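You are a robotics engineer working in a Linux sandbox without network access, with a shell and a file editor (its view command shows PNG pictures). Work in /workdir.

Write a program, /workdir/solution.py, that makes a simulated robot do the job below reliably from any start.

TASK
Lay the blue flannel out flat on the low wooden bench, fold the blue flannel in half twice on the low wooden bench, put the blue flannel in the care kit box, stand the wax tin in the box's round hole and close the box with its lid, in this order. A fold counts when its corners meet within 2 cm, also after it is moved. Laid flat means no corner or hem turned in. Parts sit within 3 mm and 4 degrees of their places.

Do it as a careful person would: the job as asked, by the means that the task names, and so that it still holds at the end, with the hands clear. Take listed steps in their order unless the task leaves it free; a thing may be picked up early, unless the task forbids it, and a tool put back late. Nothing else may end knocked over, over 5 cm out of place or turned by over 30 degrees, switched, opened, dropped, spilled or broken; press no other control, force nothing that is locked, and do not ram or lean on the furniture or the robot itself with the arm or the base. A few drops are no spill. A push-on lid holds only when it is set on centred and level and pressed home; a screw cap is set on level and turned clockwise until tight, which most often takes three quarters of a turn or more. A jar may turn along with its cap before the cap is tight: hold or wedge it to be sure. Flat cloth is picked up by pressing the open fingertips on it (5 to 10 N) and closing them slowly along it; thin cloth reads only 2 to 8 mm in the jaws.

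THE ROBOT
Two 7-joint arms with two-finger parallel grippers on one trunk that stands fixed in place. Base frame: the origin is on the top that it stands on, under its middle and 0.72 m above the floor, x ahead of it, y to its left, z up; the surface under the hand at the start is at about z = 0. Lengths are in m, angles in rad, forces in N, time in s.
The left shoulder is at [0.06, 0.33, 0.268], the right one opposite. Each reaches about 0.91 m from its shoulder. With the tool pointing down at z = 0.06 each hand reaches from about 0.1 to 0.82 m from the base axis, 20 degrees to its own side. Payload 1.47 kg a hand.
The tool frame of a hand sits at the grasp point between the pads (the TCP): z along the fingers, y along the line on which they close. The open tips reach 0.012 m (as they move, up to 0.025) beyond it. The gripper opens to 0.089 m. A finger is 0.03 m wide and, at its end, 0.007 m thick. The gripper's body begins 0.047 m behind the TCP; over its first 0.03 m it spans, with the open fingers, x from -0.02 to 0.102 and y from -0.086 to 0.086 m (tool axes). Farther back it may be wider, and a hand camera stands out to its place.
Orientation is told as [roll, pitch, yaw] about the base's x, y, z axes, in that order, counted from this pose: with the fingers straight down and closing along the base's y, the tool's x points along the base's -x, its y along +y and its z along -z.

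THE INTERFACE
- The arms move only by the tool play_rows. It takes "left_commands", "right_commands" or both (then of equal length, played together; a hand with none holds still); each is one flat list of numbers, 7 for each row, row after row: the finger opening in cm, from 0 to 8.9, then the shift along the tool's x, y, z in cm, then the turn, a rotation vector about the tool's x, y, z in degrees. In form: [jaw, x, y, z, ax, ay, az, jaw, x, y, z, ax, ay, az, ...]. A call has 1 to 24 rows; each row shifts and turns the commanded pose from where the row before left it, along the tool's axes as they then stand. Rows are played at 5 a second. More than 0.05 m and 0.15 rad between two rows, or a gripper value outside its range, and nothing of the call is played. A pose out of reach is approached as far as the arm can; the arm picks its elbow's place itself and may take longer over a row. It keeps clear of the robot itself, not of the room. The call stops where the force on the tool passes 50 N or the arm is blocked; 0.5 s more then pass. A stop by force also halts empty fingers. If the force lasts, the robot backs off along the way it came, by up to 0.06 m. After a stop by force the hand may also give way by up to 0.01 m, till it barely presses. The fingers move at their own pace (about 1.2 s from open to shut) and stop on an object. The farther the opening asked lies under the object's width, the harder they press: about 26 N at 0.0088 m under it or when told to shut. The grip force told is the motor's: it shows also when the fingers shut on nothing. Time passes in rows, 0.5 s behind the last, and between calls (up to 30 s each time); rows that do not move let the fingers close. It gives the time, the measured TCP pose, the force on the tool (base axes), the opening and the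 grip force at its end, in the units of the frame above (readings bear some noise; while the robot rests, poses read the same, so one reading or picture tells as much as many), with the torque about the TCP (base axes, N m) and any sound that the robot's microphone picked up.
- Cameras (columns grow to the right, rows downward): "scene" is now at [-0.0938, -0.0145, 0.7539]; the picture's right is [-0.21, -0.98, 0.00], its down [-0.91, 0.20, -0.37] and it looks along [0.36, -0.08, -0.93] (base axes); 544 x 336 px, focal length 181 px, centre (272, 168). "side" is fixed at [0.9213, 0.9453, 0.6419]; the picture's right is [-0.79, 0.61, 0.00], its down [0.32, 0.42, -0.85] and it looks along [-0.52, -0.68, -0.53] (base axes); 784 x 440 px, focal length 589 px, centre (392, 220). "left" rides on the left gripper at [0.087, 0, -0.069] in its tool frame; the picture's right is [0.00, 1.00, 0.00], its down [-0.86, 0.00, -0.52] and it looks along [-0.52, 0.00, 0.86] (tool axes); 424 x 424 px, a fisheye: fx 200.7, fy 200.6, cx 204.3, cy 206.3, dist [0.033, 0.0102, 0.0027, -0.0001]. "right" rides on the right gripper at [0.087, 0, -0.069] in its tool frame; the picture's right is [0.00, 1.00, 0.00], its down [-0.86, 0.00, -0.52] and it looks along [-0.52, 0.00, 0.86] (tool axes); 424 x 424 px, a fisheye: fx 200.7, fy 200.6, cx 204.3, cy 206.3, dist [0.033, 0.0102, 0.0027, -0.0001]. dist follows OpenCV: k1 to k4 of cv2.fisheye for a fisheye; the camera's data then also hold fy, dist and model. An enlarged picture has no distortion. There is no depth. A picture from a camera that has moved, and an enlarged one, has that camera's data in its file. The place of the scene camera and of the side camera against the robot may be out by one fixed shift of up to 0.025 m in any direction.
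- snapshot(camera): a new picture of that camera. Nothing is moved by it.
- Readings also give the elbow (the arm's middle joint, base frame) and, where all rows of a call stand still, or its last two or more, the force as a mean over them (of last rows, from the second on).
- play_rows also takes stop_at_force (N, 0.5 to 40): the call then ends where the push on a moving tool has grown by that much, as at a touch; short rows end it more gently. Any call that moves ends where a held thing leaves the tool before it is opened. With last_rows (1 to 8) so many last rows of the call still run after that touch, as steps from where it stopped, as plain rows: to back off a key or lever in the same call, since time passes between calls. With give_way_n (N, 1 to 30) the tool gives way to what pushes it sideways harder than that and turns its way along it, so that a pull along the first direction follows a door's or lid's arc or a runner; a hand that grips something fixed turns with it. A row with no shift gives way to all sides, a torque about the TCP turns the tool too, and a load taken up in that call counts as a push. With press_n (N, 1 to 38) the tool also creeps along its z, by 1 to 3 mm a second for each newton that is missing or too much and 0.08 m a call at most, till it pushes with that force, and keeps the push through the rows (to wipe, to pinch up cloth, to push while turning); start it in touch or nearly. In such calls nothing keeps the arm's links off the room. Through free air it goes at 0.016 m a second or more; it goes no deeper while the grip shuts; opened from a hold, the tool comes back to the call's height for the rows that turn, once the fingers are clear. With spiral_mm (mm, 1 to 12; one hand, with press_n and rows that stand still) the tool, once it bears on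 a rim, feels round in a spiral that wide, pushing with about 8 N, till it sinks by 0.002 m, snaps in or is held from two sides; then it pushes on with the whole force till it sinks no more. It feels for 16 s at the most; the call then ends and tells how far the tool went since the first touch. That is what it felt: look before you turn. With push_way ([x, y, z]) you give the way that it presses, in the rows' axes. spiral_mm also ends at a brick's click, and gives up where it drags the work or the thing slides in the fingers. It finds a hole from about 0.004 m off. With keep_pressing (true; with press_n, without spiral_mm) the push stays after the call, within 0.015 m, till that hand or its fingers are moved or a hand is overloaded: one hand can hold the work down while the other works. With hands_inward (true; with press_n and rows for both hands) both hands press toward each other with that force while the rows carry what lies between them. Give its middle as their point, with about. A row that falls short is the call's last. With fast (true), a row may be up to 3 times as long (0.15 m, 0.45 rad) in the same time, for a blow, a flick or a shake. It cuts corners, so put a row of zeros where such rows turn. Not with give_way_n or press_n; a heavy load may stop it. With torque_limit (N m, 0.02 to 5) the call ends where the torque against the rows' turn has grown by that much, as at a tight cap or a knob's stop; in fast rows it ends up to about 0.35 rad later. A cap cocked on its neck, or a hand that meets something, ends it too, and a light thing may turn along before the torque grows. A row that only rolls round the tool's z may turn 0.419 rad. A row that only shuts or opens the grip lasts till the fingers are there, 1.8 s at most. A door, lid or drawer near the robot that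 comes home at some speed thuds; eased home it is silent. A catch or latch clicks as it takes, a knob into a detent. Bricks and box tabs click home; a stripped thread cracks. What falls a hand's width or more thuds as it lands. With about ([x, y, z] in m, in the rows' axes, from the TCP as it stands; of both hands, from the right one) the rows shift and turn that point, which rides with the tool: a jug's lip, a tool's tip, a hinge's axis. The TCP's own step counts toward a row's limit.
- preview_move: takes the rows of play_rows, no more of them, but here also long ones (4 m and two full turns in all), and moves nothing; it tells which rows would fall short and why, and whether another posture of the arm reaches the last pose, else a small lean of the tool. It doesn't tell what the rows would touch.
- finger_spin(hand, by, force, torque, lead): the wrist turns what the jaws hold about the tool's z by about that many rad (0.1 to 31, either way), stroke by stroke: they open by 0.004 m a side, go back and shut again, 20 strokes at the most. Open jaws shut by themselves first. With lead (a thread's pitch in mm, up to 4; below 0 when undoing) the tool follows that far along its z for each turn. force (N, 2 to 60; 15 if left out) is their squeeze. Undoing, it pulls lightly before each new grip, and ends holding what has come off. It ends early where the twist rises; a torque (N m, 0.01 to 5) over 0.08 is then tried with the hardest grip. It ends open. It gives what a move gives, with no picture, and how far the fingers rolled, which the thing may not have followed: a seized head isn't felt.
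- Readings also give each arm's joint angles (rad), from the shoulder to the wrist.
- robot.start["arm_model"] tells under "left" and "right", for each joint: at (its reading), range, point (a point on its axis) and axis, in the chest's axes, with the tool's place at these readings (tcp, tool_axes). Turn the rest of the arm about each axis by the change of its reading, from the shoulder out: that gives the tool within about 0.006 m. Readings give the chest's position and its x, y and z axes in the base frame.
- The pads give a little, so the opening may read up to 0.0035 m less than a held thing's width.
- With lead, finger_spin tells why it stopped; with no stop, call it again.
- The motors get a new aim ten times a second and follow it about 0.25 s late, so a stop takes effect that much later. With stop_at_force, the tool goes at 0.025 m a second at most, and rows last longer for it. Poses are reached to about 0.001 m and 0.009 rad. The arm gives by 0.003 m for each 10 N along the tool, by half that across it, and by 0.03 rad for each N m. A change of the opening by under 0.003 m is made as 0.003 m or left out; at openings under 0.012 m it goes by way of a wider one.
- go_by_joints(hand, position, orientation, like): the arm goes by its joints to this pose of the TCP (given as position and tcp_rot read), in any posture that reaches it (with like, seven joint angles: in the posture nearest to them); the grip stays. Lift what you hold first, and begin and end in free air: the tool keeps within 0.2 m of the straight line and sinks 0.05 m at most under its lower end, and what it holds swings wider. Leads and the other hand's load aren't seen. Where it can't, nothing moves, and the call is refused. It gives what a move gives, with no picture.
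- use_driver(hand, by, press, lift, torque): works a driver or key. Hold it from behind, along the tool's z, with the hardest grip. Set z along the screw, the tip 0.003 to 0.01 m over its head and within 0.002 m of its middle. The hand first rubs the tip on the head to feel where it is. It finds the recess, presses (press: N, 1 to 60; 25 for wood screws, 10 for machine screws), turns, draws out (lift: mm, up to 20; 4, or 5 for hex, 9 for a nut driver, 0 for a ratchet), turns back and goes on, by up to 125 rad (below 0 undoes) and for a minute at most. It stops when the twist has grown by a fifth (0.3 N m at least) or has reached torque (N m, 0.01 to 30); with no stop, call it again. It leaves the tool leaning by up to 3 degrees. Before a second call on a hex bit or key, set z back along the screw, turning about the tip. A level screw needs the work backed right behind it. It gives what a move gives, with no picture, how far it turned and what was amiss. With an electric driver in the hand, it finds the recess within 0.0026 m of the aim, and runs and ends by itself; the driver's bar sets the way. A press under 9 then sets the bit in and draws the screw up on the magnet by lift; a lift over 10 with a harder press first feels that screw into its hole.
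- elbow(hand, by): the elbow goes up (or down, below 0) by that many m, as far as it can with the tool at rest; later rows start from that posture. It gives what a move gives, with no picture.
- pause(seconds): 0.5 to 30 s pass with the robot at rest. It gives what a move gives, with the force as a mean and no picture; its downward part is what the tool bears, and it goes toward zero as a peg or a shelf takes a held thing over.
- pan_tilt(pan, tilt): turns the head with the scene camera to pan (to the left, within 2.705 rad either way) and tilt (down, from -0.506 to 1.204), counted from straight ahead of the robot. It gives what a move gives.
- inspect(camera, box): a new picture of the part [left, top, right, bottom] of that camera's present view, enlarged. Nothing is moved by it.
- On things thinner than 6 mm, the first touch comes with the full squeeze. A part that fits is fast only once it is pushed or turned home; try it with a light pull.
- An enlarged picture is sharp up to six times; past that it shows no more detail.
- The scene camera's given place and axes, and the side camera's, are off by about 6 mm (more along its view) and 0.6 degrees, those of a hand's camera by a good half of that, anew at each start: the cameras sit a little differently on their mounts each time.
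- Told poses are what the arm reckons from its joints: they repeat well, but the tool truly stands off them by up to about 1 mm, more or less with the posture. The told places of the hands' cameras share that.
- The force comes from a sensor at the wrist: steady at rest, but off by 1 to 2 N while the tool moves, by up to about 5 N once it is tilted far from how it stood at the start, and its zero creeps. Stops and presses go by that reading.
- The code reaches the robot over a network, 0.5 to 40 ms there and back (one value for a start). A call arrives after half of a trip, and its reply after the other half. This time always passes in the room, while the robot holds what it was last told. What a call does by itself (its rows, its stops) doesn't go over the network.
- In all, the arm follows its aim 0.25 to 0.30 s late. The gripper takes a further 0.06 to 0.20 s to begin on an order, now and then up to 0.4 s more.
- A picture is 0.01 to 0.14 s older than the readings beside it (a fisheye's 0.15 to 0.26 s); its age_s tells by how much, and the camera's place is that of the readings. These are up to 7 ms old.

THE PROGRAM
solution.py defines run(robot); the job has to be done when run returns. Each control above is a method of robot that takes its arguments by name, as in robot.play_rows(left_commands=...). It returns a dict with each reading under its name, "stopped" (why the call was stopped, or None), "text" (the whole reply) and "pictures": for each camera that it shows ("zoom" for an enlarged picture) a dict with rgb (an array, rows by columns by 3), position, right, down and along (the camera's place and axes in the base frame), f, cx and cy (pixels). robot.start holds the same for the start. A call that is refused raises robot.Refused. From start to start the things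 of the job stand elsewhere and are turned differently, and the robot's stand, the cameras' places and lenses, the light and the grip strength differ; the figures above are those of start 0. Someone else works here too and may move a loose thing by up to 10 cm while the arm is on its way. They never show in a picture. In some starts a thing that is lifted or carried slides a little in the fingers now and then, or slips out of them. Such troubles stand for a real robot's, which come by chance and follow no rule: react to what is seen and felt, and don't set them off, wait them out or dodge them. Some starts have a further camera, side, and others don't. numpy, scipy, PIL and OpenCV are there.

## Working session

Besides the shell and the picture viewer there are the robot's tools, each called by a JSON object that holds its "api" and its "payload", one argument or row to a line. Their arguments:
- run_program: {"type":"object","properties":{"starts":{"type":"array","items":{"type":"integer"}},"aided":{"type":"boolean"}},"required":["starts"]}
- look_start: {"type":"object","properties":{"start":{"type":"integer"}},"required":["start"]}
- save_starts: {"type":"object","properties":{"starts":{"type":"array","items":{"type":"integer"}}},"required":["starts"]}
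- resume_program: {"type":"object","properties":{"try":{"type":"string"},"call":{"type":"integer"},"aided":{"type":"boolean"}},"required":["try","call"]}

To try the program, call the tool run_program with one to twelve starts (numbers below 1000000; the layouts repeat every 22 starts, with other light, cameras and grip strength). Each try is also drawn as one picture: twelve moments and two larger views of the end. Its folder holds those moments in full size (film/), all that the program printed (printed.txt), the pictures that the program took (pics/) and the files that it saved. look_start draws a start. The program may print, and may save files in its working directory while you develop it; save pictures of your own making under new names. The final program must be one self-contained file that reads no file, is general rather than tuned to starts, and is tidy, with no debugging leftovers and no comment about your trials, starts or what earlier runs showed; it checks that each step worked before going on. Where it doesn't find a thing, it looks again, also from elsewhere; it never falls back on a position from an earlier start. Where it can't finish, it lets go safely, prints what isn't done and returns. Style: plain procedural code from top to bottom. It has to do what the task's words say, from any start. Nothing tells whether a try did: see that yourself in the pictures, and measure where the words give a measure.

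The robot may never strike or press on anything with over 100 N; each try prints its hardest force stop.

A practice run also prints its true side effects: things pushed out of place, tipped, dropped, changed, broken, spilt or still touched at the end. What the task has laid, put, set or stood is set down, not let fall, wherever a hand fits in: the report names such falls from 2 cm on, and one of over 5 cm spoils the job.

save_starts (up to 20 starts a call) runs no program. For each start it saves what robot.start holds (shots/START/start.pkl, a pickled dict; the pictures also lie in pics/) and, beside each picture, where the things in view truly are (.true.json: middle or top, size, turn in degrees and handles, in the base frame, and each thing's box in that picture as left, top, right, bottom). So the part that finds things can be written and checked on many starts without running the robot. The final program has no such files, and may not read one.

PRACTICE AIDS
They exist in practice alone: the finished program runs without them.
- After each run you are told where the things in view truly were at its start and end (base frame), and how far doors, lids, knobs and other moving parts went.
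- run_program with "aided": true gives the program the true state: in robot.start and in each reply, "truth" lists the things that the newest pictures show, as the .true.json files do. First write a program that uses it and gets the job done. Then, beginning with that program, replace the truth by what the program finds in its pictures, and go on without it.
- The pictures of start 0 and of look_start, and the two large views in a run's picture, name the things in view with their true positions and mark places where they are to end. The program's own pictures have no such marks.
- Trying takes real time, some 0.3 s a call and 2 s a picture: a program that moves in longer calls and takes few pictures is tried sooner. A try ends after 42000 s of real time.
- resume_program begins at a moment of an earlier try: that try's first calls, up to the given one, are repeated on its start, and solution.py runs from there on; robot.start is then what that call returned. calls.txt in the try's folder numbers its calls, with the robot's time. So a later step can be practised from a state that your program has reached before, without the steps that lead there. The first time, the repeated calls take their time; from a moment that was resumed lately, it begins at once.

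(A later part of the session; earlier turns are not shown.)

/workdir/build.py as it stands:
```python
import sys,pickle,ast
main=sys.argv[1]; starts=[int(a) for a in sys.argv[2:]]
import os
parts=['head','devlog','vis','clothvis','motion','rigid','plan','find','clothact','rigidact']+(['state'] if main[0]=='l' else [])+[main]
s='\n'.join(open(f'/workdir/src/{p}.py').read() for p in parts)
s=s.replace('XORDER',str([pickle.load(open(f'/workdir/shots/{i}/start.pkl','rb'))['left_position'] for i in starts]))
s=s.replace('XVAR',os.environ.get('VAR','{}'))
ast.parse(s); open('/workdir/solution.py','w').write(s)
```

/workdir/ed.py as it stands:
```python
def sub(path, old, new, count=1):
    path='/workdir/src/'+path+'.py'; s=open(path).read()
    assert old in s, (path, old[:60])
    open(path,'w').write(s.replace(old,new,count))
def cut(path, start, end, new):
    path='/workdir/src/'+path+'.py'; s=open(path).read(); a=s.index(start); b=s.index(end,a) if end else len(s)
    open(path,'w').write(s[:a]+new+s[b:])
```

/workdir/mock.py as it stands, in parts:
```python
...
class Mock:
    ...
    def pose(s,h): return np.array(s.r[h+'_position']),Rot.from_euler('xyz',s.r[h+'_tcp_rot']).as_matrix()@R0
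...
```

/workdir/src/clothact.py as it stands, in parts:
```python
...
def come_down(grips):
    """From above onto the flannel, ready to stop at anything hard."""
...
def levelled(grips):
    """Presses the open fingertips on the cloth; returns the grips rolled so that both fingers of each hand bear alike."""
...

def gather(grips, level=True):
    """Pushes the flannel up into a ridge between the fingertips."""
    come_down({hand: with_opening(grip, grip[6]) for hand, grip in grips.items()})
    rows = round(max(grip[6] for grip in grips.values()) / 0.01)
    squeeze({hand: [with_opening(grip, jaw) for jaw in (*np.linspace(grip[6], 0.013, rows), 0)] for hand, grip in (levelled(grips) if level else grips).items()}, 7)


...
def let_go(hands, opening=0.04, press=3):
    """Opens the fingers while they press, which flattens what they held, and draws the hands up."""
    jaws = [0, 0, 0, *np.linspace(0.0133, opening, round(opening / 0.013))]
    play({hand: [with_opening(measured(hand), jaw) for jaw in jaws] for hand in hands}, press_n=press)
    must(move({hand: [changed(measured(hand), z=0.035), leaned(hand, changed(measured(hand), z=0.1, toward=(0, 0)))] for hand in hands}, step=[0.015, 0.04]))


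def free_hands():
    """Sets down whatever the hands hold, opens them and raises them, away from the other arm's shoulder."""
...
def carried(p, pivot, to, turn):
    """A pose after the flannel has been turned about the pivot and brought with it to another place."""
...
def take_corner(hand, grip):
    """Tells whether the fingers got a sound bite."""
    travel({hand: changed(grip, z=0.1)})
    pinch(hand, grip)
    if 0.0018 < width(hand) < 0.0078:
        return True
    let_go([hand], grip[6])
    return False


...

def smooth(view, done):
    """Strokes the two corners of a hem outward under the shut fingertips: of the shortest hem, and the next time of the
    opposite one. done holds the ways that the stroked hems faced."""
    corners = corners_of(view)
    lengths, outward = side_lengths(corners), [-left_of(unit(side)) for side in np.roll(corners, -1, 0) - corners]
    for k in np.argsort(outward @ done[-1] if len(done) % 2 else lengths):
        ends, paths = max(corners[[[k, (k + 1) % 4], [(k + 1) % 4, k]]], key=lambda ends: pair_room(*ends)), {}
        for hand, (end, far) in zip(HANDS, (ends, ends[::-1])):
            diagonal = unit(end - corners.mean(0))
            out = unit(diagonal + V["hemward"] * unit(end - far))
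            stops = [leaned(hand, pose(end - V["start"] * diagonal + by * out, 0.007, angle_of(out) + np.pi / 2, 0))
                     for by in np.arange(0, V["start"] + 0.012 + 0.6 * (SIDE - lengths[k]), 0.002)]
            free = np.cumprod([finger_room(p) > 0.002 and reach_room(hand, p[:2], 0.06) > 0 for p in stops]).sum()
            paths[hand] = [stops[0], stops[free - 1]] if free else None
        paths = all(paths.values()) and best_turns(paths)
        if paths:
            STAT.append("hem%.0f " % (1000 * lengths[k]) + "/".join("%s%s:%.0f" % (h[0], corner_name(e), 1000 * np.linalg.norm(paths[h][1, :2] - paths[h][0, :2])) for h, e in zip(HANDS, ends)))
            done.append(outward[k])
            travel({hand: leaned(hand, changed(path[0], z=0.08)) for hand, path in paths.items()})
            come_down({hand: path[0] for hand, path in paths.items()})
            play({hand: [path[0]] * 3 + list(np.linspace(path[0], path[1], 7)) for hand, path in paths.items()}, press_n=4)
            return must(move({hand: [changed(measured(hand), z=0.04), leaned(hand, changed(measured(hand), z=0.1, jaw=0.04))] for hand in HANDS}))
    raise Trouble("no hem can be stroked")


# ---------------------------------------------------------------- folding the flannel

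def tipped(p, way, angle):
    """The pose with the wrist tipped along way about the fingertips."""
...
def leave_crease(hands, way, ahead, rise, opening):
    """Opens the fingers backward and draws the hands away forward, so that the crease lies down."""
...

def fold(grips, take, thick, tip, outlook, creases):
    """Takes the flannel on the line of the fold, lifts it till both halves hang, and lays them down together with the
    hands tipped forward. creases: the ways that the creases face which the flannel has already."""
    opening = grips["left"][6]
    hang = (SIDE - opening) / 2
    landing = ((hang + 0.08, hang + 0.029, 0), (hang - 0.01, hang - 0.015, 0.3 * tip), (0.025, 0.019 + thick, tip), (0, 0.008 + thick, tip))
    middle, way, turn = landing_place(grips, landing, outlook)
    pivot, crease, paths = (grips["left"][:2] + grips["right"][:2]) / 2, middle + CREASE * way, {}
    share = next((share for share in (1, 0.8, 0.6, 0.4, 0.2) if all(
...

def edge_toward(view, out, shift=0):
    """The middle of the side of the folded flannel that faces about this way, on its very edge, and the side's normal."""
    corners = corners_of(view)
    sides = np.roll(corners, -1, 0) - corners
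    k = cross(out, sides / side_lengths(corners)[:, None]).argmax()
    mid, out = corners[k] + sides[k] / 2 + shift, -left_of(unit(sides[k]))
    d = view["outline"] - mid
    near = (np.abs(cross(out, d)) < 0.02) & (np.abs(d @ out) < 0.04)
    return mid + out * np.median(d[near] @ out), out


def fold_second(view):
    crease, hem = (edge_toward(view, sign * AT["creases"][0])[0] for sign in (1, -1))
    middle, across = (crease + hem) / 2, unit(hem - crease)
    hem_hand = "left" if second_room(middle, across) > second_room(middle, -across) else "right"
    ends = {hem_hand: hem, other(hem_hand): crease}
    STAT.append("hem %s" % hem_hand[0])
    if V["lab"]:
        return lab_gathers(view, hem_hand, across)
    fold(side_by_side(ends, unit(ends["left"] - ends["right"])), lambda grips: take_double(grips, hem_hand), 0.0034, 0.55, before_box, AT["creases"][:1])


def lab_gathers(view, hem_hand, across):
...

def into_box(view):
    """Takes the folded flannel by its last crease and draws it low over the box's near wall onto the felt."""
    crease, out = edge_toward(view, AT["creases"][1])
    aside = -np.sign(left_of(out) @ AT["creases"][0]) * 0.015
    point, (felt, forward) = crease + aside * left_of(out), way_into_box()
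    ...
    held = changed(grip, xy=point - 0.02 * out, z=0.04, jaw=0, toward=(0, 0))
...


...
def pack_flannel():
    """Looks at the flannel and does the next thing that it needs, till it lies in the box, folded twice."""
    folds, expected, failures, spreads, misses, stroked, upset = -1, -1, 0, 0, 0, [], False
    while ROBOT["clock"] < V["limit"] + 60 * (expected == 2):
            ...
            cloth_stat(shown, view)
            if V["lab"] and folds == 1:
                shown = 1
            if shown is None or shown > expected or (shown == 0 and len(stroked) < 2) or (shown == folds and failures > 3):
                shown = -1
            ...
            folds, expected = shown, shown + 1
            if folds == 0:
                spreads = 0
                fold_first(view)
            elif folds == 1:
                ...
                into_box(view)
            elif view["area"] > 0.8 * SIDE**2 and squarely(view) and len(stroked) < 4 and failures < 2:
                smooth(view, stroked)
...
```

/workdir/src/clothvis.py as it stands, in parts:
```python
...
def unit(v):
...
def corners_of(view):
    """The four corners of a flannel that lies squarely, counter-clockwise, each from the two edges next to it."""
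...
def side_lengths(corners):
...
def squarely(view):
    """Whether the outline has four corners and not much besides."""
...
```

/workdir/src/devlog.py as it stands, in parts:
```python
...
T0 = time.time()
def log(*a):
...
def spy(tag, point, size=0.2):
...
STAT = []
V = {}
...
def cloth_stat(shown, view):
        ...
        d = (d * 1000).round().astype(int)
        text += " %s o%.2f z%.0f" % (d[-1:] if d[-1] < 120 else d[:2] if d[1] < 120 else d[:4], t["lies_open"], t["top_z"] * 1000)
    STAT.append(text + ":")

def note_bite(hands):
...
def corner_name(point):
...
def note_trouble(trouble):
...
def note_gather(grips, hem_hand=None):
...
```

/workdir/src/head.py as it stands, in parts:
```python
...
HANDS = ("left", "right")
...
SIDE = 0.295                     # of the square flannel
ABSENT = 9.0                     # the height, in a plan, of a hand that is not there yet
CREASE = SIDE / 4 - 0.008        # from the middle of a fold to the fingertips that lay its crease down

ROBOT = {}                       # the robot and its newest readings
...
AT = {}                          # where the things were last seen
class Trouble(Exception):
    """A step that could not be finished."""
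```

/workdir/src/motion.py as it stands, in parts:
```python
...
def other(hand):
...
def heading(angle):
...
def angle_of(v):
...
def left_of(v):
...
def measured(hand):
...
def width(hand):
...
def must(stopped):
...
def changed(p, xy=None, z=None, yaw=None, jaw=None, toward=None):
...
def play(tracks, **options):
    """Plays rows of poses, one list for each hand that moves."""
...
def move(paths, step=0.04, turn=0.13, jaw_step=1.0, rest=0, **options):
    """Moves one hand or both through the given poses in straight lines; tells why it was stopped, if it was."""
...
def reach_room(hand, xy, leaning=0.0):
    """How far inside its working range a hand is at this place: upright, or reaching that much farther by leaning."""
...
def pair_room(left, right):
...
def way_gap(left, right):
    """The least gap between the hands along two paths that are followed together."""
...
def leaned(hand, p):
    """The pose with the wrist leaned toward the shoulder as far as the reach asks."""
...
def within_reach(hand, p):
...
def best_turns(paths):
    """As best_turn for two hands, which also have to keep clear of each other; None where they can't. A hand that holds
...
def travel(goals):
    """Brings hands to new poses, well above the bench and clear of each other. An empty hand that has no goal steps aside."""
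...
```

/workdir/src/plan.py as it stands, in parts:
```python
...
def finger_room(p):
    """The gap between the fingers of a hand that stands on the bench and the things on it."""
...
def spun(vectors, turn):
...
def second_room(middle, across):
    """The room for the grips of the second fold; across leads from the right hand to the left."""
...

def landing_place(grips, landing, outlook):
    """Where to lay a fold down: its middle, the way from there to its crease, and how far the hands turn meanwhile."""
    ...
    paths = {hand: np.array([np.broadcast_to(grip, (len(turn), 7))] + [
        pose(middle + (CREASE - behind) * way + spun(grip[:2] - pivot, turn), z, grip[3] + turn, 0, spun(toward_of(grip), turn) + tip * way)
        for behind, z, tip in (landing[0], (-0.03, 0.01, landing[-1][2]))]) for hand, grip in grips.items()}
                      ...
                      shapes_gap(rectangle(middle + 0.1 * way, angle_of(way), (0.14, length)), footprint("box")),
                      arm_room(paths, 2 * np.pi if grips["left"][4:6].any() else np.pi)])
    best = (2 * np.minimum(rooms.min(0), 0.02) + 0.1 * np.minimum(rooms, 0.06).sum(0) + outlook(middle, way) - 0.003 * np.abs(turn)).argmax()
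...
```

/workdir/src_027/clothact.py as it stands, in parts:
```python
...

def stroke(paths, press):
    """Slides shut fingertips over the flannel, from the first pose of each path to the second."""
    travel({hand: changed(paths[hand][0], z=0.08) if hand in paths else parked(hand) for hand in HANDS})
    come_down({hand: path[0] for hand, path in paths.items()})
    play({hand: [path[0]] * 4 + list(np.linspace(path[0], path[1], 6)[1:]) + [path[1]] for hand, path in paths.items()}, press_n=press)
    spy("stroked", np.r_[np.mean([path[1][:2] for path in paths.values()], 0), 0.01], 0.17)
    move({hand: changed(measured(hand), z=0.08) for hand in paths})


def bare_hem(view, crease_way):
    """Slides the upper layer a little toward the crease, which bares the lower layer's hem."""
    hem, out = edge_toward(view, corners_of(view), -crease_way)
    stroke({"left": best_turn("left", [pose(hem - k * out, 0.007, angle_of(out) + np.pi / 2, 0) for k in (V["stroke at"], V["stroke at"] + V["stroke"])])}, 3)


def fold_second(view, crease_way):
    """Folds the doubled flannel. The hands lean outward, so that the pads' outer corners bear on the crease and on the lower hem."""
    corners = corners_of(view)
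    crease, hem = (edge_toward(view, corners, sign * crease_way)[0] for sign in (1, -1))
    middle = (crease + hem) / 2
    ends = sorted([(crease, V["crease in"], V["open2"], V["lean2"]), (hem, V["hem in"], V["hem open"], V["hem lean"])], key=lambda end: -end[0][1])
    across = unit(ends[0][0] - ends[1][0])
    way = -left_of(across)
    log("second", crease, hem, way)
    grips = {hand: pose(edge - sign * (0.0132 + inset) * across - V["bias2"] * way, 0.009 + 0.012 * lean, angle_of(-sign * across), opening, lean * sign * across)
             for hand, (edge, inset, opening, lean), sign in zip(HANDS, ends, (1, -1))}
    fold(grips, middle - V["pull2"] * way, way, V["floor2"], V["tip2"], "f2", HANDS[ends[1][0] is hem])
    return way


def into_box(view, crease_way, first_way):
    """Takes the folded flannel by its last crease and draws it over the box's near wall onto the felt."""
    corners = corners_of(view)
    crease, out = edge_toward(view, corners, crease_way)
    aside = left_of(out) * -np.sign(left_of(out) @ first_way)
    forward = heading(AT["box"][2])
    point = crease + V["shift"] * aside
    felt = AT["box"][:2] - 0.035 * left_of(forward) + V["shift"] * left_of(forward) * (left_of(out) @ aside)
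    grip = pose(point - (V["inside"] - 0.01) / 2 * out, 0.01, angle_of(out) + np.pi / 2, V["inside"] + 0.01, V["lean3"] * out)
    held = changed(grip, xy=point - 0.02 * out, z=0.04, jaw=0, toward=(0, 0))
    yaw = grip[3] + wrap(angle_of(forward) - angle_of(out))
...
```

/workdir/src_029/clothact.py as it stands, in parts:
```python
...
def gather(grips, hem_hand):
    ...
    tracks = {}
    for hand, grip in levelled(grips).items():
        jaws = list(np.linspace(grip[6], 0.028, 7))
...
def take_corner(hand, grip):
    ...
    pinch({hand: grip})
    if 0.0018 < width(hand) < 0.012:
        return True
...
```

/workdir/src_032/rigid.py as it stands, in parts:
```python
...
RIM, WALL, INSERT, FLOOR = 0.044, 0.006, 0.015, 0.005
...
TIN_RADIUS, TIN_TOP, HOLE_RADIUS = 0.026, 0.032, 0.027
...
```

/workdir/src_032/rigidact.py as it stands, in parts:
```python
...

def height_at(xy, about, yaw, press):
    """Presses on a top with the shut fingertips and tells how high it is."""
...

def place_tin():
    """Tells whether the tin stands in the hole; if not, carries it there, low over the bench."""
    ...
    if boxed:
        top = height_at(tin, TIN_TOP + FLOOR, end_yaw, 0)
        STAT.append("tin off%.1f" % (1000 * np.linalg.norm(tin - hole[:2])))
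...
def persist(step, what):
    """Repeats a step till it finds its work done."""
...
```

```bash
cd /workdir && cp -r src src_033 && cat > /tmp/p1.py <<'EOF'
from ed import *
# let_go: robust lift
sub('clothact','''    must(move({hand: [changed(measured(hand), z=0.035), leaned(hand, changed(measured(hand), z=0.1, toward=(0, 0)))] for hand in hands}, step=[0.015, 0.04]))
''','''    up = {hand: [changed(measured(hand), z=0.035, jaw=opening), leaned(hand, changed(measured(hand), z=0.1, jaw=opening, toward=(0, 0)))] for hand in hands}
    if move(up, step=[0.015, 0.04]):
        must(move(up, step=[0.015, 0.04]))
''')
sub('clothact','''def gather(grips, level=True):''','''def gather(grips):''')
sub('clothact','''(levelled(grips) if level else grips).items()''','''levelled(grips).items()''')
sub('clothact','''    if 0.0018 < width(hand) < 0.0078:''','''    if 0.0018 < width(hand) < 0.012:''')
cut('clothact','''def smooth(view, done):''','''# ---------------------------------------------------------------- folding''','''def stroke(paths, press):
    """Draws the shut fingertips of both hands over the flannel; tells whether they had room to."""
    paths = all(paths.values()) and best_turns(paths)
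    if not paths:
        return False
    travel({hand: leaned(hand, changed(path[0], z=0.08)) for hand, path in paths.items()})
    come_down({hand: path[0] for hand, path in paths.items()})
    play({hand: [path[0]] * 3 + list(np.linspace(path[0], path[1], 7)) for hand, path in paths.items()}, press_n=press)
    must(move({hand: [changed(measured(hand), z=0.04), leaned(hand, changed(measured(hand), z=0.1, jaw=0.04))] for hand in HANDS}))
    return True


def free_stretch(hand, start, way, length):
    """The ends of as much of a stroke as there is room for, or None."""
    stops = [leaned(hand, pose(start + by * way, 0.007, angle_of(way) + np.pi / 2, 0)) for by in np.linspace(0, length, 25)]
    free = np.cumprod([finger_room(p) > 0.002 and reach_room(hand, p[:2], 0.06) > 0 for p in stops]).sum()
    return [stops[0], stops[free - 1]] if free else None


def smooth(view, done):
    """Strokes the two corners of a hem outward: of the shortest hem, and the next time of the opposite one. done holds
    the ways that the stroked hems faced."""
    corners = corners_of(view)
    lengths, outward = side_lengths(corners), [-left_of(unit(side)) for side in np.roll(corners, -1, 0) - corners]
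    for k in np.argsort(outward @ done[-1] if len(done) % 2 else lengths):
        ends, paths = max(corners[[[k, (k + 1) % 4], [(k + 1) % 4, k]]], key=lambda ends: pair_room(*ends)), {}
        for hand, (end, far) in zip(HANDS, (ends, ends[::-1])):
            diagonal = unit(end - corners.mean(0))
            paths[hand] = free_stretch(hand, end - V["start"] * diagonal, unit(diagonal + V["hemward"] * unit(end - far)), V["start"] + 0.011 + 0.6 * (SIDE - lengths[k]))
        if stroke(paths, 4):
            STAT.append("hem%.0f " % (1000 * lengths[k]) + "/".join("%s%s:%.0f" % (h[0], corner_name(e), 1000 * np.linalg.norm(paths[h][1][:2] - paths[h][0][:2])) for h, e in zip(HANDS, ends)))
            return done.append(outward[k])
    raise Trouble("no hem can be stroked")


def skew(view):
    """By how much the diagonal from the first corner is longer than the other."""
    corners = corners_of(view)
    return np.linalg.norm(corners[0] - corners[2]) - np.linalg.norm(corners[1] - corners[3])


def square_up(view):
    """Stretches the shorter diagonal: cloth gives on the bias, and the corners of a skewed square don't meet in a fold."""
    corners, k = corners_of(view), int(skew(view) > 0)
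    pull = V["gain"] * abs(skew(view)) / 4 + V["slack"]
    for inset in (0.045, 0.065, 0.085):
        for ends in sorted(corners[[[k, k + 2], [k + 2, k]]], key=lambda ends: -pair_room(*ends)):
            ways = [unit(end - corners.mean(0)) for end in ends]
            if stroke({hand: free_stretch(hand, end - inset * way, way, pull) for hand, end, way in zip(HANDS, ends, ways)}, 5):
                STAT.append("diag %s%s in%.0f pull%.1f" % (corner_name(ends[0]), corner_name(ends[1]), 1000 * inset, 1000 * pull))
                return
    raise Trouble("the flannel can't be pulled square")


''')
cut('clothact','''def fold(grips, take''','''def edge_toward''','''def fold(grips, take, thick, tip, bias, outlook, creases):
    """Takes the flannel on the line of the fold, lifts it till both halves hang, and lays them down together with the
    hands tipped forward. The lower half goes round the outside of the bend and needs more length, so the grips lie a bias
    toward the upper. creases: the ways that the creases face which the flannel has already."""
    opening = grips["left"][6]
    hang = (SIDE - opening) / 2
    landing = ((hang + 0.08, hang + 0.029, 0), (hang - 0.01, hang - 0.015, 0.3 * tip), (0.025, 0.019 + thick, tip), (0, 0.008 + thick, tip))
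    middle, way, turn = landing_place(grips, landing, outlook)
    grips = {hand: changed(grip, xy=grip[:2] - bias * spun(way, -turn)) for hand, grip in grips.items()}
    pivot, crease, paths = (grips["left"][:2] + grips["right"][:2]) / 2, middle + crease_ahead(grips) * way, {}
    share = next((share for share in (1, 0.8, 0.6, 0.4, 0.2) if all(
        within_reach(hand, tipped(carried(grip, pivot, crease + 0.035 * way, turn), way, share * landing[-1][2])) for hand, grip in grips.items())), 0)
    STAT.append("way%.0f turn%.0f tip%.2f" % (np.degrees(angle_of(way)), np.degrees(turn), share * landing[-1][2]))
    for hand, grip in grips.items():
        down = [tipped(changed(carried(grip, pivot, crease - behind * way, turn), z=z, jaw=0), way, share * tip) for behind, z, tip in landing]
        top = changed(grip, z=down[0][2], jaw=0)
        path = np.array([top, carried(top, pivot, (pivot + crease - landing[0][0] * way) / 2, turn / 2)] + down)
        paths[hand] = np.vstack([grip, path])
    paths = best_turns(paths)
    if paths is None:
        raise Trouble("the hands have no room to fold")
    log("fold paths", paths, way_gap(paths["left"], paths["right"]))
    travel({hand: changed(path[0], z=0.1) for hand, path in paths.items()})
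    take({hand: path[0] for hand, path in paths.items()})
    spy("fold pinched", np.r_[pivot, 0.02], 0.17)
    AT["flannel"], AT["creases"] = middle, [spun(known, turn) for known in creases] + [way]
    must(move({hand: path[1:4] for hand, path in paths.items()}, step=0.025, rest=2))
    note_bite(paths)
    spy("fold top", np.mean([path[3][:3] for path in paths.values()], 0) - [0, 0, 0.08], 0.2)
    must(move({hand: path[4:] for hand, path in paths.items()}, step=0.02))
    spy("fold landed", np.r_[middle, 0.01], 0.18)
    leave_crease(HANDS, way, opening / 2 + 0.013, 0.006, 0.036)


def take_single(grips):
    gather(grips)
    note_gather(grips)
    if not all(0.0015 < width(hand) < 0.008 for hand in HANDS):
        let_go(HANDS, grips["left"][6], 7)
        raise Trouble("the fingers got a poor bite")


def take_double(grips, hem_hand):
    """Gathers both layers; a bite that is too thin holds only one, and one that is too thick is wedged and won't hold."""
    for opening in V["opens"]:
        grips = {hand: changed(grip, jaw=opening) for hand, grip in grips.items()}
        STAT.append("\\n   g%.0f" % (1000 * opening))
        gather(grips)
        note_gather(grips, hem_hand)
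        if 0.0034 < width(hem_hand) < V["most"] and width(other(hem_hand)) > 0.003:
            return
        let_go(HANDS, opening, 7)
    raise Trouble("the fingers got a poor bite")


def fold_first(view):
    corners = corners_of(view)
    mids = (corners + np.roll(corners, -1, 0)) / 2
    k = max(range(4), key=lambda k: pair_room(mids[k], mids[k - 2]))
    along, grips = unit(mids[k] - mids[k - 2]), {}
    for hand, mid, sign in zip(HANDS, (mids[k], mids[k - 2]), (1, -1)):
        choices = [pose(mid - sign * inset * along, 0.007, angle_of(along), 0.045) for inset in (0.012, 0.02, 0.028, 0.036)]
        grips[hand] = max(choices, key=lambda grip: min(finger_room(grip), 0.006))
    fold(grips, take_single, 0.0015, 0.35, V["bias1"], before_second, [])


''')
cut('clothact','''def fold_second(view):''','''def into_box''','''def fold_second(view):
    crease, hem = (edge_toward(view, sign * AT["creases"][0])[0] for sign in (1, -1))
    middle, across = (crease + hem) / 2, unit(hem - crease)
    hem_hand = "left" if second_room(middle, across) > second_room(middle, -across) else "right"
    STAT.append("hem %s" % hem_hand[0])
    grips = {hem_hand: pose(hem - 0.003 * across, 0.008, angle_of(-across), V["opens"][0]),
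             other(hem_hand): pose(crease + 0.017 * across, 0.012, angle_of(across), V["opens"][0], -0.25 * across)}
    fold(grips, lambda grips: take_double(grips, hem_hand), 0.0034, V["tip"], V["bias2"], before_box, AT["creases"][:1])


''')
sub('clothact','''            if V["lab"] and folds == 1:
                shown = 1
''','')
sub('clothact','''    folds, expected, failures, spreads, misses, stroked, upset = -1, -1, 0, 0, 0, [], False''','''    folds, expected, failures, spreads, misses, stroked, pulls, upset = -1, -1, 0, 0, 0, [], 0, False''')
sub('clothact','''            if folds == 0:
                spreads = 0
                fold_first(view)''','''            if folds == 0 and abs(skew(view)) > 0.006 and pulls < 2:
                pulls, expected = pulls + 1, 0
                square_up(view)
            elif folds == 0:
                spreads, pulls = 0, 0
                fold_first(view)''')
sub('clothact','''view["area"] > 0.8 * SIDE**2 and squarely(view) and len(stroked) < 4''','''view["area"] > (0.95 if stroked else 0.8) * SIDE**2 and squarely(view) and len(stroked) < 5''')
sub('plan','''def landing_place(''','''def crease_ahead(grips):
    """How far ahead of the middle of a fold the fingertips lay it down: the gathered ridge lies down beyond them."""
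    return SIDE / 4 + 0.0145 - grips["left"][6] / 2


def landing_place(''')
sub('plan','''(CREASE - behind)''','''(crease_ahead(grips) - behind)''')
sub('plan','''2 * np.pi if grips["left"][4:6].any() else np.pi''','''2 * np.pi if length < 0.2 else np.pi''')
sub('head','''CREASE = SIDE / 4 - 0.008        # from the middle of a fold to the fingertips that lay its crease down
''','')
sub('devlog','''        text += " %s o%.2f z%.0f"''','''        if d[0] > 240: text += " D%.0f/%.0f" % (1000 * (np.linalg.norm(oc[0] - oc[2]) - np.linalg.norm(oc[1] - oc[3])), 1000 * skew(view) * (1 if corner_name(corners_of(view)[0]) in "02" else -1))
        text += " %s o%.2f z%.0f"''')
# tin: rub on its top
cut('rigidact','def height_at','def place_tin','''def height_at(xy, about, yaw, press=0, rub=0.0):
    """Presses on a top with the shut fingertips and tells how high it is. One that is too high is rubbed round, so that it drops in."""
    p = leaned("left", pose(xy, about, yaw, 0))
    travel({"left": changed(p, z=about + 0.06)})
    must(move({"left": changed(p, z=about + 0.016)}, step=0.01, jaw_step=0.02, rest=1))
    move({"left": changed(p, z=about - 0.008)}, step=0.002, stop_at_force=3)
    top = measured("left")[2]
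    STAT.append("top%.1f" % (1000 * top))
    if press and (top > about + 0.0015 or not rub):
        turns = np.arange(0, 7.1, np.pi / 4) if rub else np.zeros(4)
        play({"left": [changed(p, xy=xy + by, z=top) for by in [0, 0, *(rub * heading(turns)), 0, 0]]}, press_n=press)
        top = min(top, measured("left")[2] + 0.0003 * press)
        STAT.append("pressed%.1f" % (1000 * top))
    must(move({"left": changed(p, z=about + 0.06, jaw=0.02)}, step=0.02))
    return top


''')
sub('rigidact','''top = height_at(tin, TIN_TOP + FLOOR, end_yaw, 0)''','''top = height_at(tin, TIN_TOP + FLOOR, end_yaw, 4 * (np.linalg.norm(tin - hole[:2]) < 0.008), 0.005)''')
EOF
PYTHONPATH=. python3 /tmp/p1.py && cat > src/e7.py <<'EOF'

ORDER = XORDER

def run(robot):
    ROBOT.update(robot.start, robot=robot)
    k = int(np.argmin(np.linalg.norm(np.array(ORDER) - robot.start["left_position"], axis=1)))
    V.update({"inset": 0.013, "inside": 0.032, "limit": 330, "go on": 0, "tries": 4, "hemward": 0.75, "start": 0.02, "most": 0.0075,
              "gain": (1, 1.5)[k // 2 % 2], "slack": (0.003, 0.006)[k // 4 % 2], "bias1": 0.0015, "tip": 0.55, "bias2": (0.002, 0.005)[k % 2],
              "opens": ((0.06, 0.07, 0.08), (0.07, 0.08, 0.06), (0.08, 0.06, 0.07))[k % 3]})
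    V.update(XVAR)
    log(k, V); print("k", k)
    failed = False
    for part in (survey, pack_flannel, lambda: persist(place_tin, "tin"), lambda: failed or persist(place_lid, "lid")):
        try:
            part()
        except Trouble as e:
            note_trouble(e); free_hands(); failed = True; V["tries"] = 2
            if part is pack_flannel and not V.get("go on"): break
        except Exception:
            log(traceback.format_exc()); STAT.append(traceback.format_exc()[-150:])
            free_hands(); break
        STAT.append("@%.0f\n" % ROBOT["clock"])
    travel({})
    log("STAT", *STAT)
    print("real", round(time.time() - T0))
EOF
cat mock.py; cat folderr.py
```

```text
"""Kinematic stand-in for the robot with a crude renderer: lets all code paths run and checks row limits."""
import sys,pickle,numpy as np,glob,json,os,cv2
from scipy.spatial.transform import Rotation as Rot
R0=np.diag([-1.,1,-1])
rng=np.random.default_rng(0)
TEX=1+0.12*cv2.GaussianBlur(rng.normal(size=(1600,1600)),(0,0),2)*5
def H(a): return np.array([np.cos(a),np.sin(a)])
def rect(c,yaw,a,b): u,v=H(yaw)*a/2,H(yaw+np.pi/2)*b/2; return np.array([u+v,v-u,-u-v,u-v])+c[:2]
class Mock:
    class Refused(Exception): pass
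    def __init__(s,i):
        s.start=pickle.load(open(f'/workdir/shots/{i}/start.pkl','rb')); th={}
        for f in glob.glob(f'/workdir/shots/{i}/pics/*.true.json'):
            for t in json.load(open(f))['things']: th[t['name']]=t
        s.r={k:v for k,v in s.start.items() if k!='pictures'}
        s.box=np.r_[np.array(th['care kit box inside']['top'][:2])+[-.0248,.0248],np.pi/4,0]
        s.lid=np.r_[th['maple box lid']['centre'][:2],np.radians(th['maple box lid']['yaw']),0]; s.tin=np.r_[th['red wax tin']['centre'][:2],0,0]
        oc=np.array(th['blue flannel']['own_corners'])[:,:2]; d=oc[2]-oc[3]; n=np.array([d[1],-d[0]])/np.linalg.norm(d)*0.13
        s.cloth=np.array([oc[3]+n,oc[2]+n,oc[2],oc[3]]); s.own=None; s.held=None; s.cam=s.start['pictures']['left']; s.tell(); s.start['truth']=s.r['truth']; s.start['pictures']={}
    def tell(s):
        oc=np.c_[s.cloth if s.own is None else s.own,[0]*4]
        s.r['truth']=[dict(name='blue flannel',own_corners=oc.tolist(),centre=[*s.cloth.mean(0),0],top_z=.01,lies_open=.99)]+[dict(name=n,centre=[*p[:2],p[3]],yaw=np.degrees(p[2]),tilt=0) for n,p in(('care kit box',s.box),('maple box lid',s.lid),('red wax tin',s.tin))]
    def pose(s,h): return np.array(s.r[h+'_position']),Rot.from_euler('xyz',s.r[h+'_tcp_rot']).as_matrix()@R0
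    def play_rows(s,fast=False,**k):
        s.r['stopped']=None
        for h in('left','right'):
            if h+'_commands' not in k: continue
            rows=np.array(k[h+'_commands']).reshape(-1,7); assert len(rows)<=24
            p,R=s.pose(h); q=list(s.r[h+'_joint angles']); sh=np.array([.06,.33 if h=='left' else -.33]); q[2]=0
            for r in rows:
                m=3 if fast else 1
                assert np.linalg.norm(r[1:4])<=5*m and np.radians(np.linalg.norm(r[4:]))<=.15*m and 0<=r[0]<=8.9,r
                a0=np.arctan2(*(p[:2]-sh)[::-1]); dp=R@r[1:4]/100; p=p+dp;R=R@Rot.from_rotvec(r[4:],degrees=True).as_matrix()
                q[6]+=(-np.radians(r[6])-(np.arctan2(*(p[:2]-sh)[::-1])-a0))*(1 if h=='left' else -1)
                w=p-0.0*R[:,2]-0.3*R[:,2]; d=np.linalg.norm([np.linalg.norm(w[:2]-sh)-0.076,w[2]-0.321])
                if d>0.655 or abs(q[6])>3.05: print('  !! out of range',h,p.round(3),round(d,3),round(q[6],2))
                if h=='left':
                    if s.held is not None: s.held+=[dp[0],dp[1],-np.radians(r[6]),dp[2]]
                    if r[0]>0.1: s.held=None
                    elif s.held is None:
                        for t in(s.tin,s.lid):
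                            if np.linalg.norm(t[:2]-p[:2])<.01 and p[2]<t[3]+.05: s.held=t
            if k.get('stop_at_force') in (3,4) and h=='left':
                dz=(0.053 if s.held is s.lid else 0.018 if s.held is s.tin else 0.048 if s.lid[3]>0.02 else 0.037)+0.025-p[2]; p=p+[0,0,dz]
                if s.held is not None: s.held[3]+=dz
            s.r[h+'_position']=list(p);s.r[h+'_tcp_rot']=list(Rot.from_matrix(R@R0).as_euler('xyz'));s.r[h+'_joint angles']=q
            s.r[h+'_grip_width']=max(rows[-1,0]/100,.004) if s.held is None or h=='right' else (.051 if s.held is s.tin else .02);s.r[h+'_grasp_force']=25
        s.r['clock']+=len(rows)*.2+.5
        return dict(s.r,pictures={})
    def go_by_joints(s,hand,position,orientation,like):
        p0,R0_=s.pose(hand); s.r['stopped']=None; s.r[hand+'_joint angles']=list(like); s.r[hand+'_position']=list(position); s.r[hand+'_tcp_rot']=list(orientation); s.r['clock']+=1.5
        p,R=s.pose(hand); sh=np.array([.06,.33 if hand=='left' else -.33]); w=p-0.3*R[:,2]; d=np.linalg.norm([np.linalg.norm(w[:2]-sh)-0.076,w[2]-0.321])
        if d>0.655 or abs(like[6])>3.05: print('  !! joints out of range',hand,p.round(3),round(d,3),round(like[6],2))
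        if hand=='left' and s.held is not None: s.held+=[*(p-p0)[:2],np.arctan2(R[1,0],R[0,0])-np.arctan2(R0_[1,0],R0_[0,0]),(p-p0)[2]]
        return dict(s.r,pictures={})
    def pause(s,seconds): return dict(s.r,pictures={})
    def camera(s,h):
        p,R=s.pose(h); al=np.array([-.52,0,.854]); return dict(s.cam,position=p+R@[.087,0,-.069],right=R[:,1],along=R@al,down=R@np.cross(al,[0,1,0]))
    def render(s,c):
        eye,d=s.g['rays'](c,np.stack(np.meshgrid(np.arange(424.),np.arange(424.)),-1),np.zeros(6)); d[...,2]=np.minimum(d[...,2],-1e-3)
        at=lambda z:(eye+d*((z-eye[2])/d[...,2:]))[...,:2]
        def loc(p,z): q=at(z+p[3])-p[:2]; return q@H(p[2]),q@H(p[2]+np.pi/2)
        ij=((at(0)+.5)*1000).astype(int)%1600; im=TEX[ij[...,0],ij[...,1]][...,None]*np.array([160,120,90.])
        u,v=loc(s.box,.005); ins=(abs(u)<.106)&(abs(v)<.141); im[ins]=(65,80,65); im[ins&(v>.065)]=(130,75,55)
        u,v=loc(s.box,.015); im[(abs(u)<.106)&(abs(v-.103)<.038)&(np.hypot(u,v-.1)>.027)]=(225,185,115)
        q=at(.002); e=np.roll(s.cloth,-1,0)-s.cloth; cr=np.array([e[k,0]*(q[...,1]-s.cloth[k,1])-e[k,1]*(q[...,0]-s.cloth[k,0]) for k in range(4)])
        im[(cr>0).all(0)|(cr<0).all(0)]=(70,120,190)
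        for z in np.linspace(0.005,.044,12):
            u,v=loc(s.box,z); o=np.maximum(abs(u)-.106,abs(v)-.141); im[(o<0)&(o>-.006)]=(130,75,55)
        u,v=loc(s.tin,.032); im[np.hypot(u,v)<.026]=(150,140,135); im[np.hypot(u,v)<.0205]=(110,100,97)
        u,v=loc(s.lid,.01); im[(abs(u)<.106)&(abs(v)<.141)]=(225,185,115)
        u,v=loc(s.lid,.025); im[np.hypot(u,v)<.01]=(170,120,20)
        s.tell(); return dict(c,rgb=np.clip(cv2.GaussianBlur(im,(0,0),.7),0,255).astype(np.uint8))
    def snapshot(s,camera): p=s.render(s.camera(camera)); return dict(s.r,pictures={camera:p})
    def inspect(s,camera,box):
        assert min(box)>=0 and max(box)<=424,box
        c=s.camera(camera); _,d=s.g['rays'](c,np.array([[(box[0]+box[2])/2,(box[1]+box[3])/2]]),np.zeros(6)); al=d[0]; ri=np.cross(c['down'],al); ri/=np.linalg.norm(ri)
        p=s.render(dict(position=c['position'],along=al,right=ri,down=np.cross(al,ri),f=212/np.tan((box[2]-box[0])/400),cx=212,cy=212)); return dict(s.r,pictures={'zoom':p})
def hook(g,m):
    def after(name,f):
        o=g[name]
        def w(*a,**k): r=o(*a,**k); f(r,*a); m.tell(); return r
        g[name]=w
    AT=g['AT']; ang=g['angle_of']
    def sp(r,plan): m.cloth=rect(plan['centre'],ang(plan['along']),.296,.28)
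    def st(r,*a): m.cloth=rect(m.cloth.mean(0),ang(m.cloth[0]-m.cloth[1]),.296,.296)
    def fo(r,grips,take,*a): m.cloth=rect(AT["flannel"],ang(AT["creases"][-1]),.148,.296 if len(AT["creases"])==1 else .15)
    def bo(r,*a): m.cloth=rect(m.box[:2]+.035*H(-np.pi/4),m.box[2],.15,.15)
    after('lay_out',sp); after('fold',fo); after('into_box',bo); after('smooth',st)
    o=g['second_corner']
    def sc(first,corner,near,bite):
        p=corner['point']; d=(near-p)/np.linalg.norm(near-p); n=np.array([-d[1],d[0]])*(1-2*corner['side'])*.12
        m.cloth=np.array([p,p+.26*d,p+.26*d+n,p+n]); m.tell(); return o(first,corner,near,bite)
    g['second_corner']=sc
if __name__=='__main__':
    for i in sys.argv[1:]:
        os.makedirs('/tmp/mock'+i,exist_ok=True);os.chdir('/tmp/mock'+i)
        if os.path.exists('log.txt'): os.remove('log.txt')
        g={};exec(compile(open('/workdir/solution.py').read(),'/workdir/solution.py','exec'),g);m=Mock(int(i));m.g=g;hook(g,m);g['run'](m);print(i,*g['STAT'])
# signed errors of first folds: folderr.py 028
exec(open('/workdir/dev.py').read())
import re,ast
for d in sorted(glob.glob(f'runs/{sys.argv[1]}_start*'),key=lambda d:int(d.split('start')[1])):
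    flat=None
    for l in open(d+'/log.txt'):
        m=re.search(r'seen (\w+) true (\[\[.*\]\])',l)
        if not m: continue
        oc=np.array(ast.literal_eval(m[2]))
        if flat is not None:
            pairs=min(([(0,1),(3,2)],[(0,3),(1,2)]),key=lambda ps:sum(np.linalg.norm(oc[a]-oc[b]) for a,b in ps))
            if max(np.linalg.norm(oc[a]-oc[b]) for a,b in pairs)<.05:
                if sum(oc[a,2]-oc[b,2] for a,b in pairs)<0: pairs=[(b,a) for a,b in pairs]
                along=unit(oc[pairs[0][0],:2]-oc[pairs[1][0],:2]); n=left_of(along)
                ev=[e for e in events(d) if abs(e['clock']-float(l[1:7]))<.3 and etruth(e,'blue flannel')]
                c=np.array(etruth(ev[-1],'blue flannel')['centre'][:2]); n*=np.sign(n@(oc[:,:2].mean(0)-c))
                print(d[9:],l[1:7],'top beyond bottom',[round(1000*(oc[a,:2]-oc[b,:2])@n) for a,b in pairs],'outward',[round(s*1000*(oc[a,:2]-oc[b,:2])@along) for s,(a,b) in zip((1,-1),pairs)],'z',[(int(oc[a,2]*1000),int(oc[b,2]*1000)) for a,b in pairs],'flat z',(flat[:,2]*1000).astype(int))
        flat=oc if m[1]=='0' else None
```

```bash
cd /workdir && python3 build.py e7 0 1 2 3 4 5 6 7 8 9 10 11 && sed -i 's/def st(r,\*a): m.cloth=rect(m.cloth.mean(0),ang(m.cloth\[0\]-m.cloth\[1\]),.296,.296)/def st(r,*a): m.cloth=rect(m.cloth.mean(0),ang(m.cloth[0]-m.cloth[1]),.296,.296); m.cloth[[1,3]]+=(m.cloth.mean(0)-m.cloth[[1,3]])*.02;m.cloth[[0,2]]-=(m.cloth.mean(0)-m.cloth[[0,2]])*.02/' mock.py && (timeout 500 python3 mock.py 0 11 2>&1 | cut -c1-250 & timeout 500 python3 mock.py 4 7 2>&1 | cut -c1-250; wait)
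```

```text
k 0
real 21
0 @17
 
 19s sNone a0.29 [130 130 192 192] o0.99 z10: pair(l2* r3)drag44 l4.0 r4.0 span285 
 61s sNone a0.96 D0/0 [280 280 296 296] o0.99 z10: hem280 l0:40/r3:40 
 74s s0 a1.01 D17/17 [296 296 296 296] o0.99 z10: hem296 l1:30/r2:30 
 87s s0 a1.01 D17/17 [296 296 296 296] o0.99 z10: diag 13 in45 pull7.2 
 101s s0 a1.01 D17/16 [296 296 296 296] o0.99 z10: diag 13 in45 pull7.0 
 114s s0 a1.01 D17/18 [296 296 296 296] o0.99 z10: way-58 turn-15 tip0.35 l4.0/r4.0 sym146,147,-149,-150 l4.0/r4.0 
 138s s1 a0.51 [148 148 296 296] o0.99 z10: hem l way10 turn-22 tip0.55 
   g60 l4.0/r4.0 sym-150,-150,146,146 l4.0/r4.0 
 163s s2 a0.26 [148 148 150 150] o0.99 z10: l4.0 l4.0 l4.0 
 184s s2 a0.24 [150 150 150 150] o0.99 z10: @186
 l51.0 held x-0.0 z-13.0 s1.16/1.48 touch-0.0 top18.0 tin off1.1 @218
 lid z10.2 t0.3 l20.0 held x0.2 z0.2 a0.0 s1.00 touch0.0 lid z48.3 t0.0 top48.0 pressed48.0 @254

k 11
real 20
11 @17
 
 19s sNone a0.30 [130 130 201 201] o0.99 z10: pair(l1* r0)drag35 l4.0 r4.0 span285 
 61s sNone a0.96 D0/1 [280 280 296 296] o0.99 z10: hem280 l1:40/r2:40 
 75s s0 a1.01 D17/17 [296 296 296 296] o0.99 z10: hem297 l0:30/r3:30 
 88s s0 a1.01 D17/17 [296 296 296 296] o0.99 z10: diag 31 in45 pull9.3 
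 101s s0 a1.01 D17/17 [296 296 296 296] o0.99 z10: diag 31 in45 pull9.3 
 114s s0 a1.01 D17/18 [296 296 296 296] o0.99 z10: way-155 turn68 tip0.35 l4.0/r4.0 sym149,150,-146,-147 l4.0/r4.0 
 139s s1 a0.51 [148 148 296 296] o0.99 z10: hem l way107 turn-8 tip0.55 
   g80 l4.0/r4.0 sym-143,-143,153,153 l4.0/r4.0 
 166s s2 a0.26 [148 148 150 150] o0.99 z10: l4.0 l4.0 l4.0 
 187s s2 a0.24 [150 150 150 150] o0.99 z10: @189
 l51.0 held x-0.4 z-13.0 s1.12/1.48 touch-0.0 top18.0 tin off1.4 @220
 lid z10.4 t0.1 l20.0 held x-0.2 z0.1 a0.0 s1.00 touch0.0 lid z48.3 t0.1 top48.0 pressed48.0 @259

k 4
real 24
4 @17
 
 19s sNone a0.31 [130 130 206 206] o0.99 z10: pair(l2* r3)drag30 l4.0 r4.0 span285 
 61s sNone a0.96 D0/1 [280 280 296 296] o0.99 z10: hem280 l0:40/r3:40 
 74s s0 a1.01 D17/17 [296 296 296 296] o0.99 z10: hem297 l0:30/r1:30 
 87s s0 a1.01 D17/17 [296 296 296 296] o0.99 z10: diag 31 in45 pull10.1 
 101s s0 a1.01 D17/16 [296 296 296 296] o0.99 z10: diag 31 in45 pull10.0 
 114s s0 a1.01 D17/18 [296 296 296 296] o0.99 z10: way-50 turn-7 tip0.35 l4.0/r4.0 sym146,147,-149,-150 l4.0/r4.0 
 138s s1 a0.51 [148 148 296 296] o0.99 z10: hem l way10 turn-30 tip0.55 
   g70 l4.0/r4.0 sym-150,-150,146,146 l4.0/r4.0 
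 163s s2 a0.26 [148 148 150 150] o0.99 z10: l4.0 l4.0 l4.0 
 184s s2 a0.24 [150 150 150 150] o0.99 z10: @186
 l51.0 held x-0.4 z-13.0 s1.12/1.49 touch-0.0 top18.0 tin off1.4 @237
 lid z10.4 t0.1 l20.0 held x-0.1 z0.1 a0.0 s1.00 touch0.0 lid z48.3 t0.1 top48.0 pressed48.0 @274

k 7
real 20
7 @17
 
 19s sNone a0.29 [130 130 191 191] o0.99 z10: pair(l1* r0)drag45 l4.0 r4.0 span285 
 61s sNone a0.96 D0/1 [280 280 296 296] o0.99 z10: hem280 l1:40/r2:40 
 75s s0 a1.01 D17/18 [296 296 296 296] o0.99 z10: hem297 l0:30/r3:30 
 88s s0 a1.01 D17/16 [296 296 296 296] o0.99 z10: diag 31 in45 pull12.0 
 101s s0 a1.01 D17/17 [296 296 296 296] o0.99 z10: diag 31 in45 pull12.3 
 114s s0 a1.01 D17/17 [296 296 296 296] o0.99 z10: way-58 turn-15 tip0.35 l4.0/r4.0 sym147,146,-149,-149 l4.0/r4.0 
 139s s1 a0.51 [148 148 296 296] o0.99 z10: hem l way10 turn-22 tip0.55 
   g70 l4.0/r4.0 sym-153,-153,143,143 l4.0/r4.0 
 164s s2 a0.26 [148 148 150 150] o0.99 z10: l4.0 l4.0 l4.0 
 185s s2 a0.24 [150 150 150 150] o0.99 z10: @187
 l51.0 held x-0.4 z-13.0 s1.12/1.49 touch-0.0 top18.0 tin off1.4 @220
 lid z10.4 t0.1 l20.0 held x0.1 z0.1 a0.0 s1.00 touch0.0 lid z48.3 t0.1 top48.0 pressed48.0 @256
```

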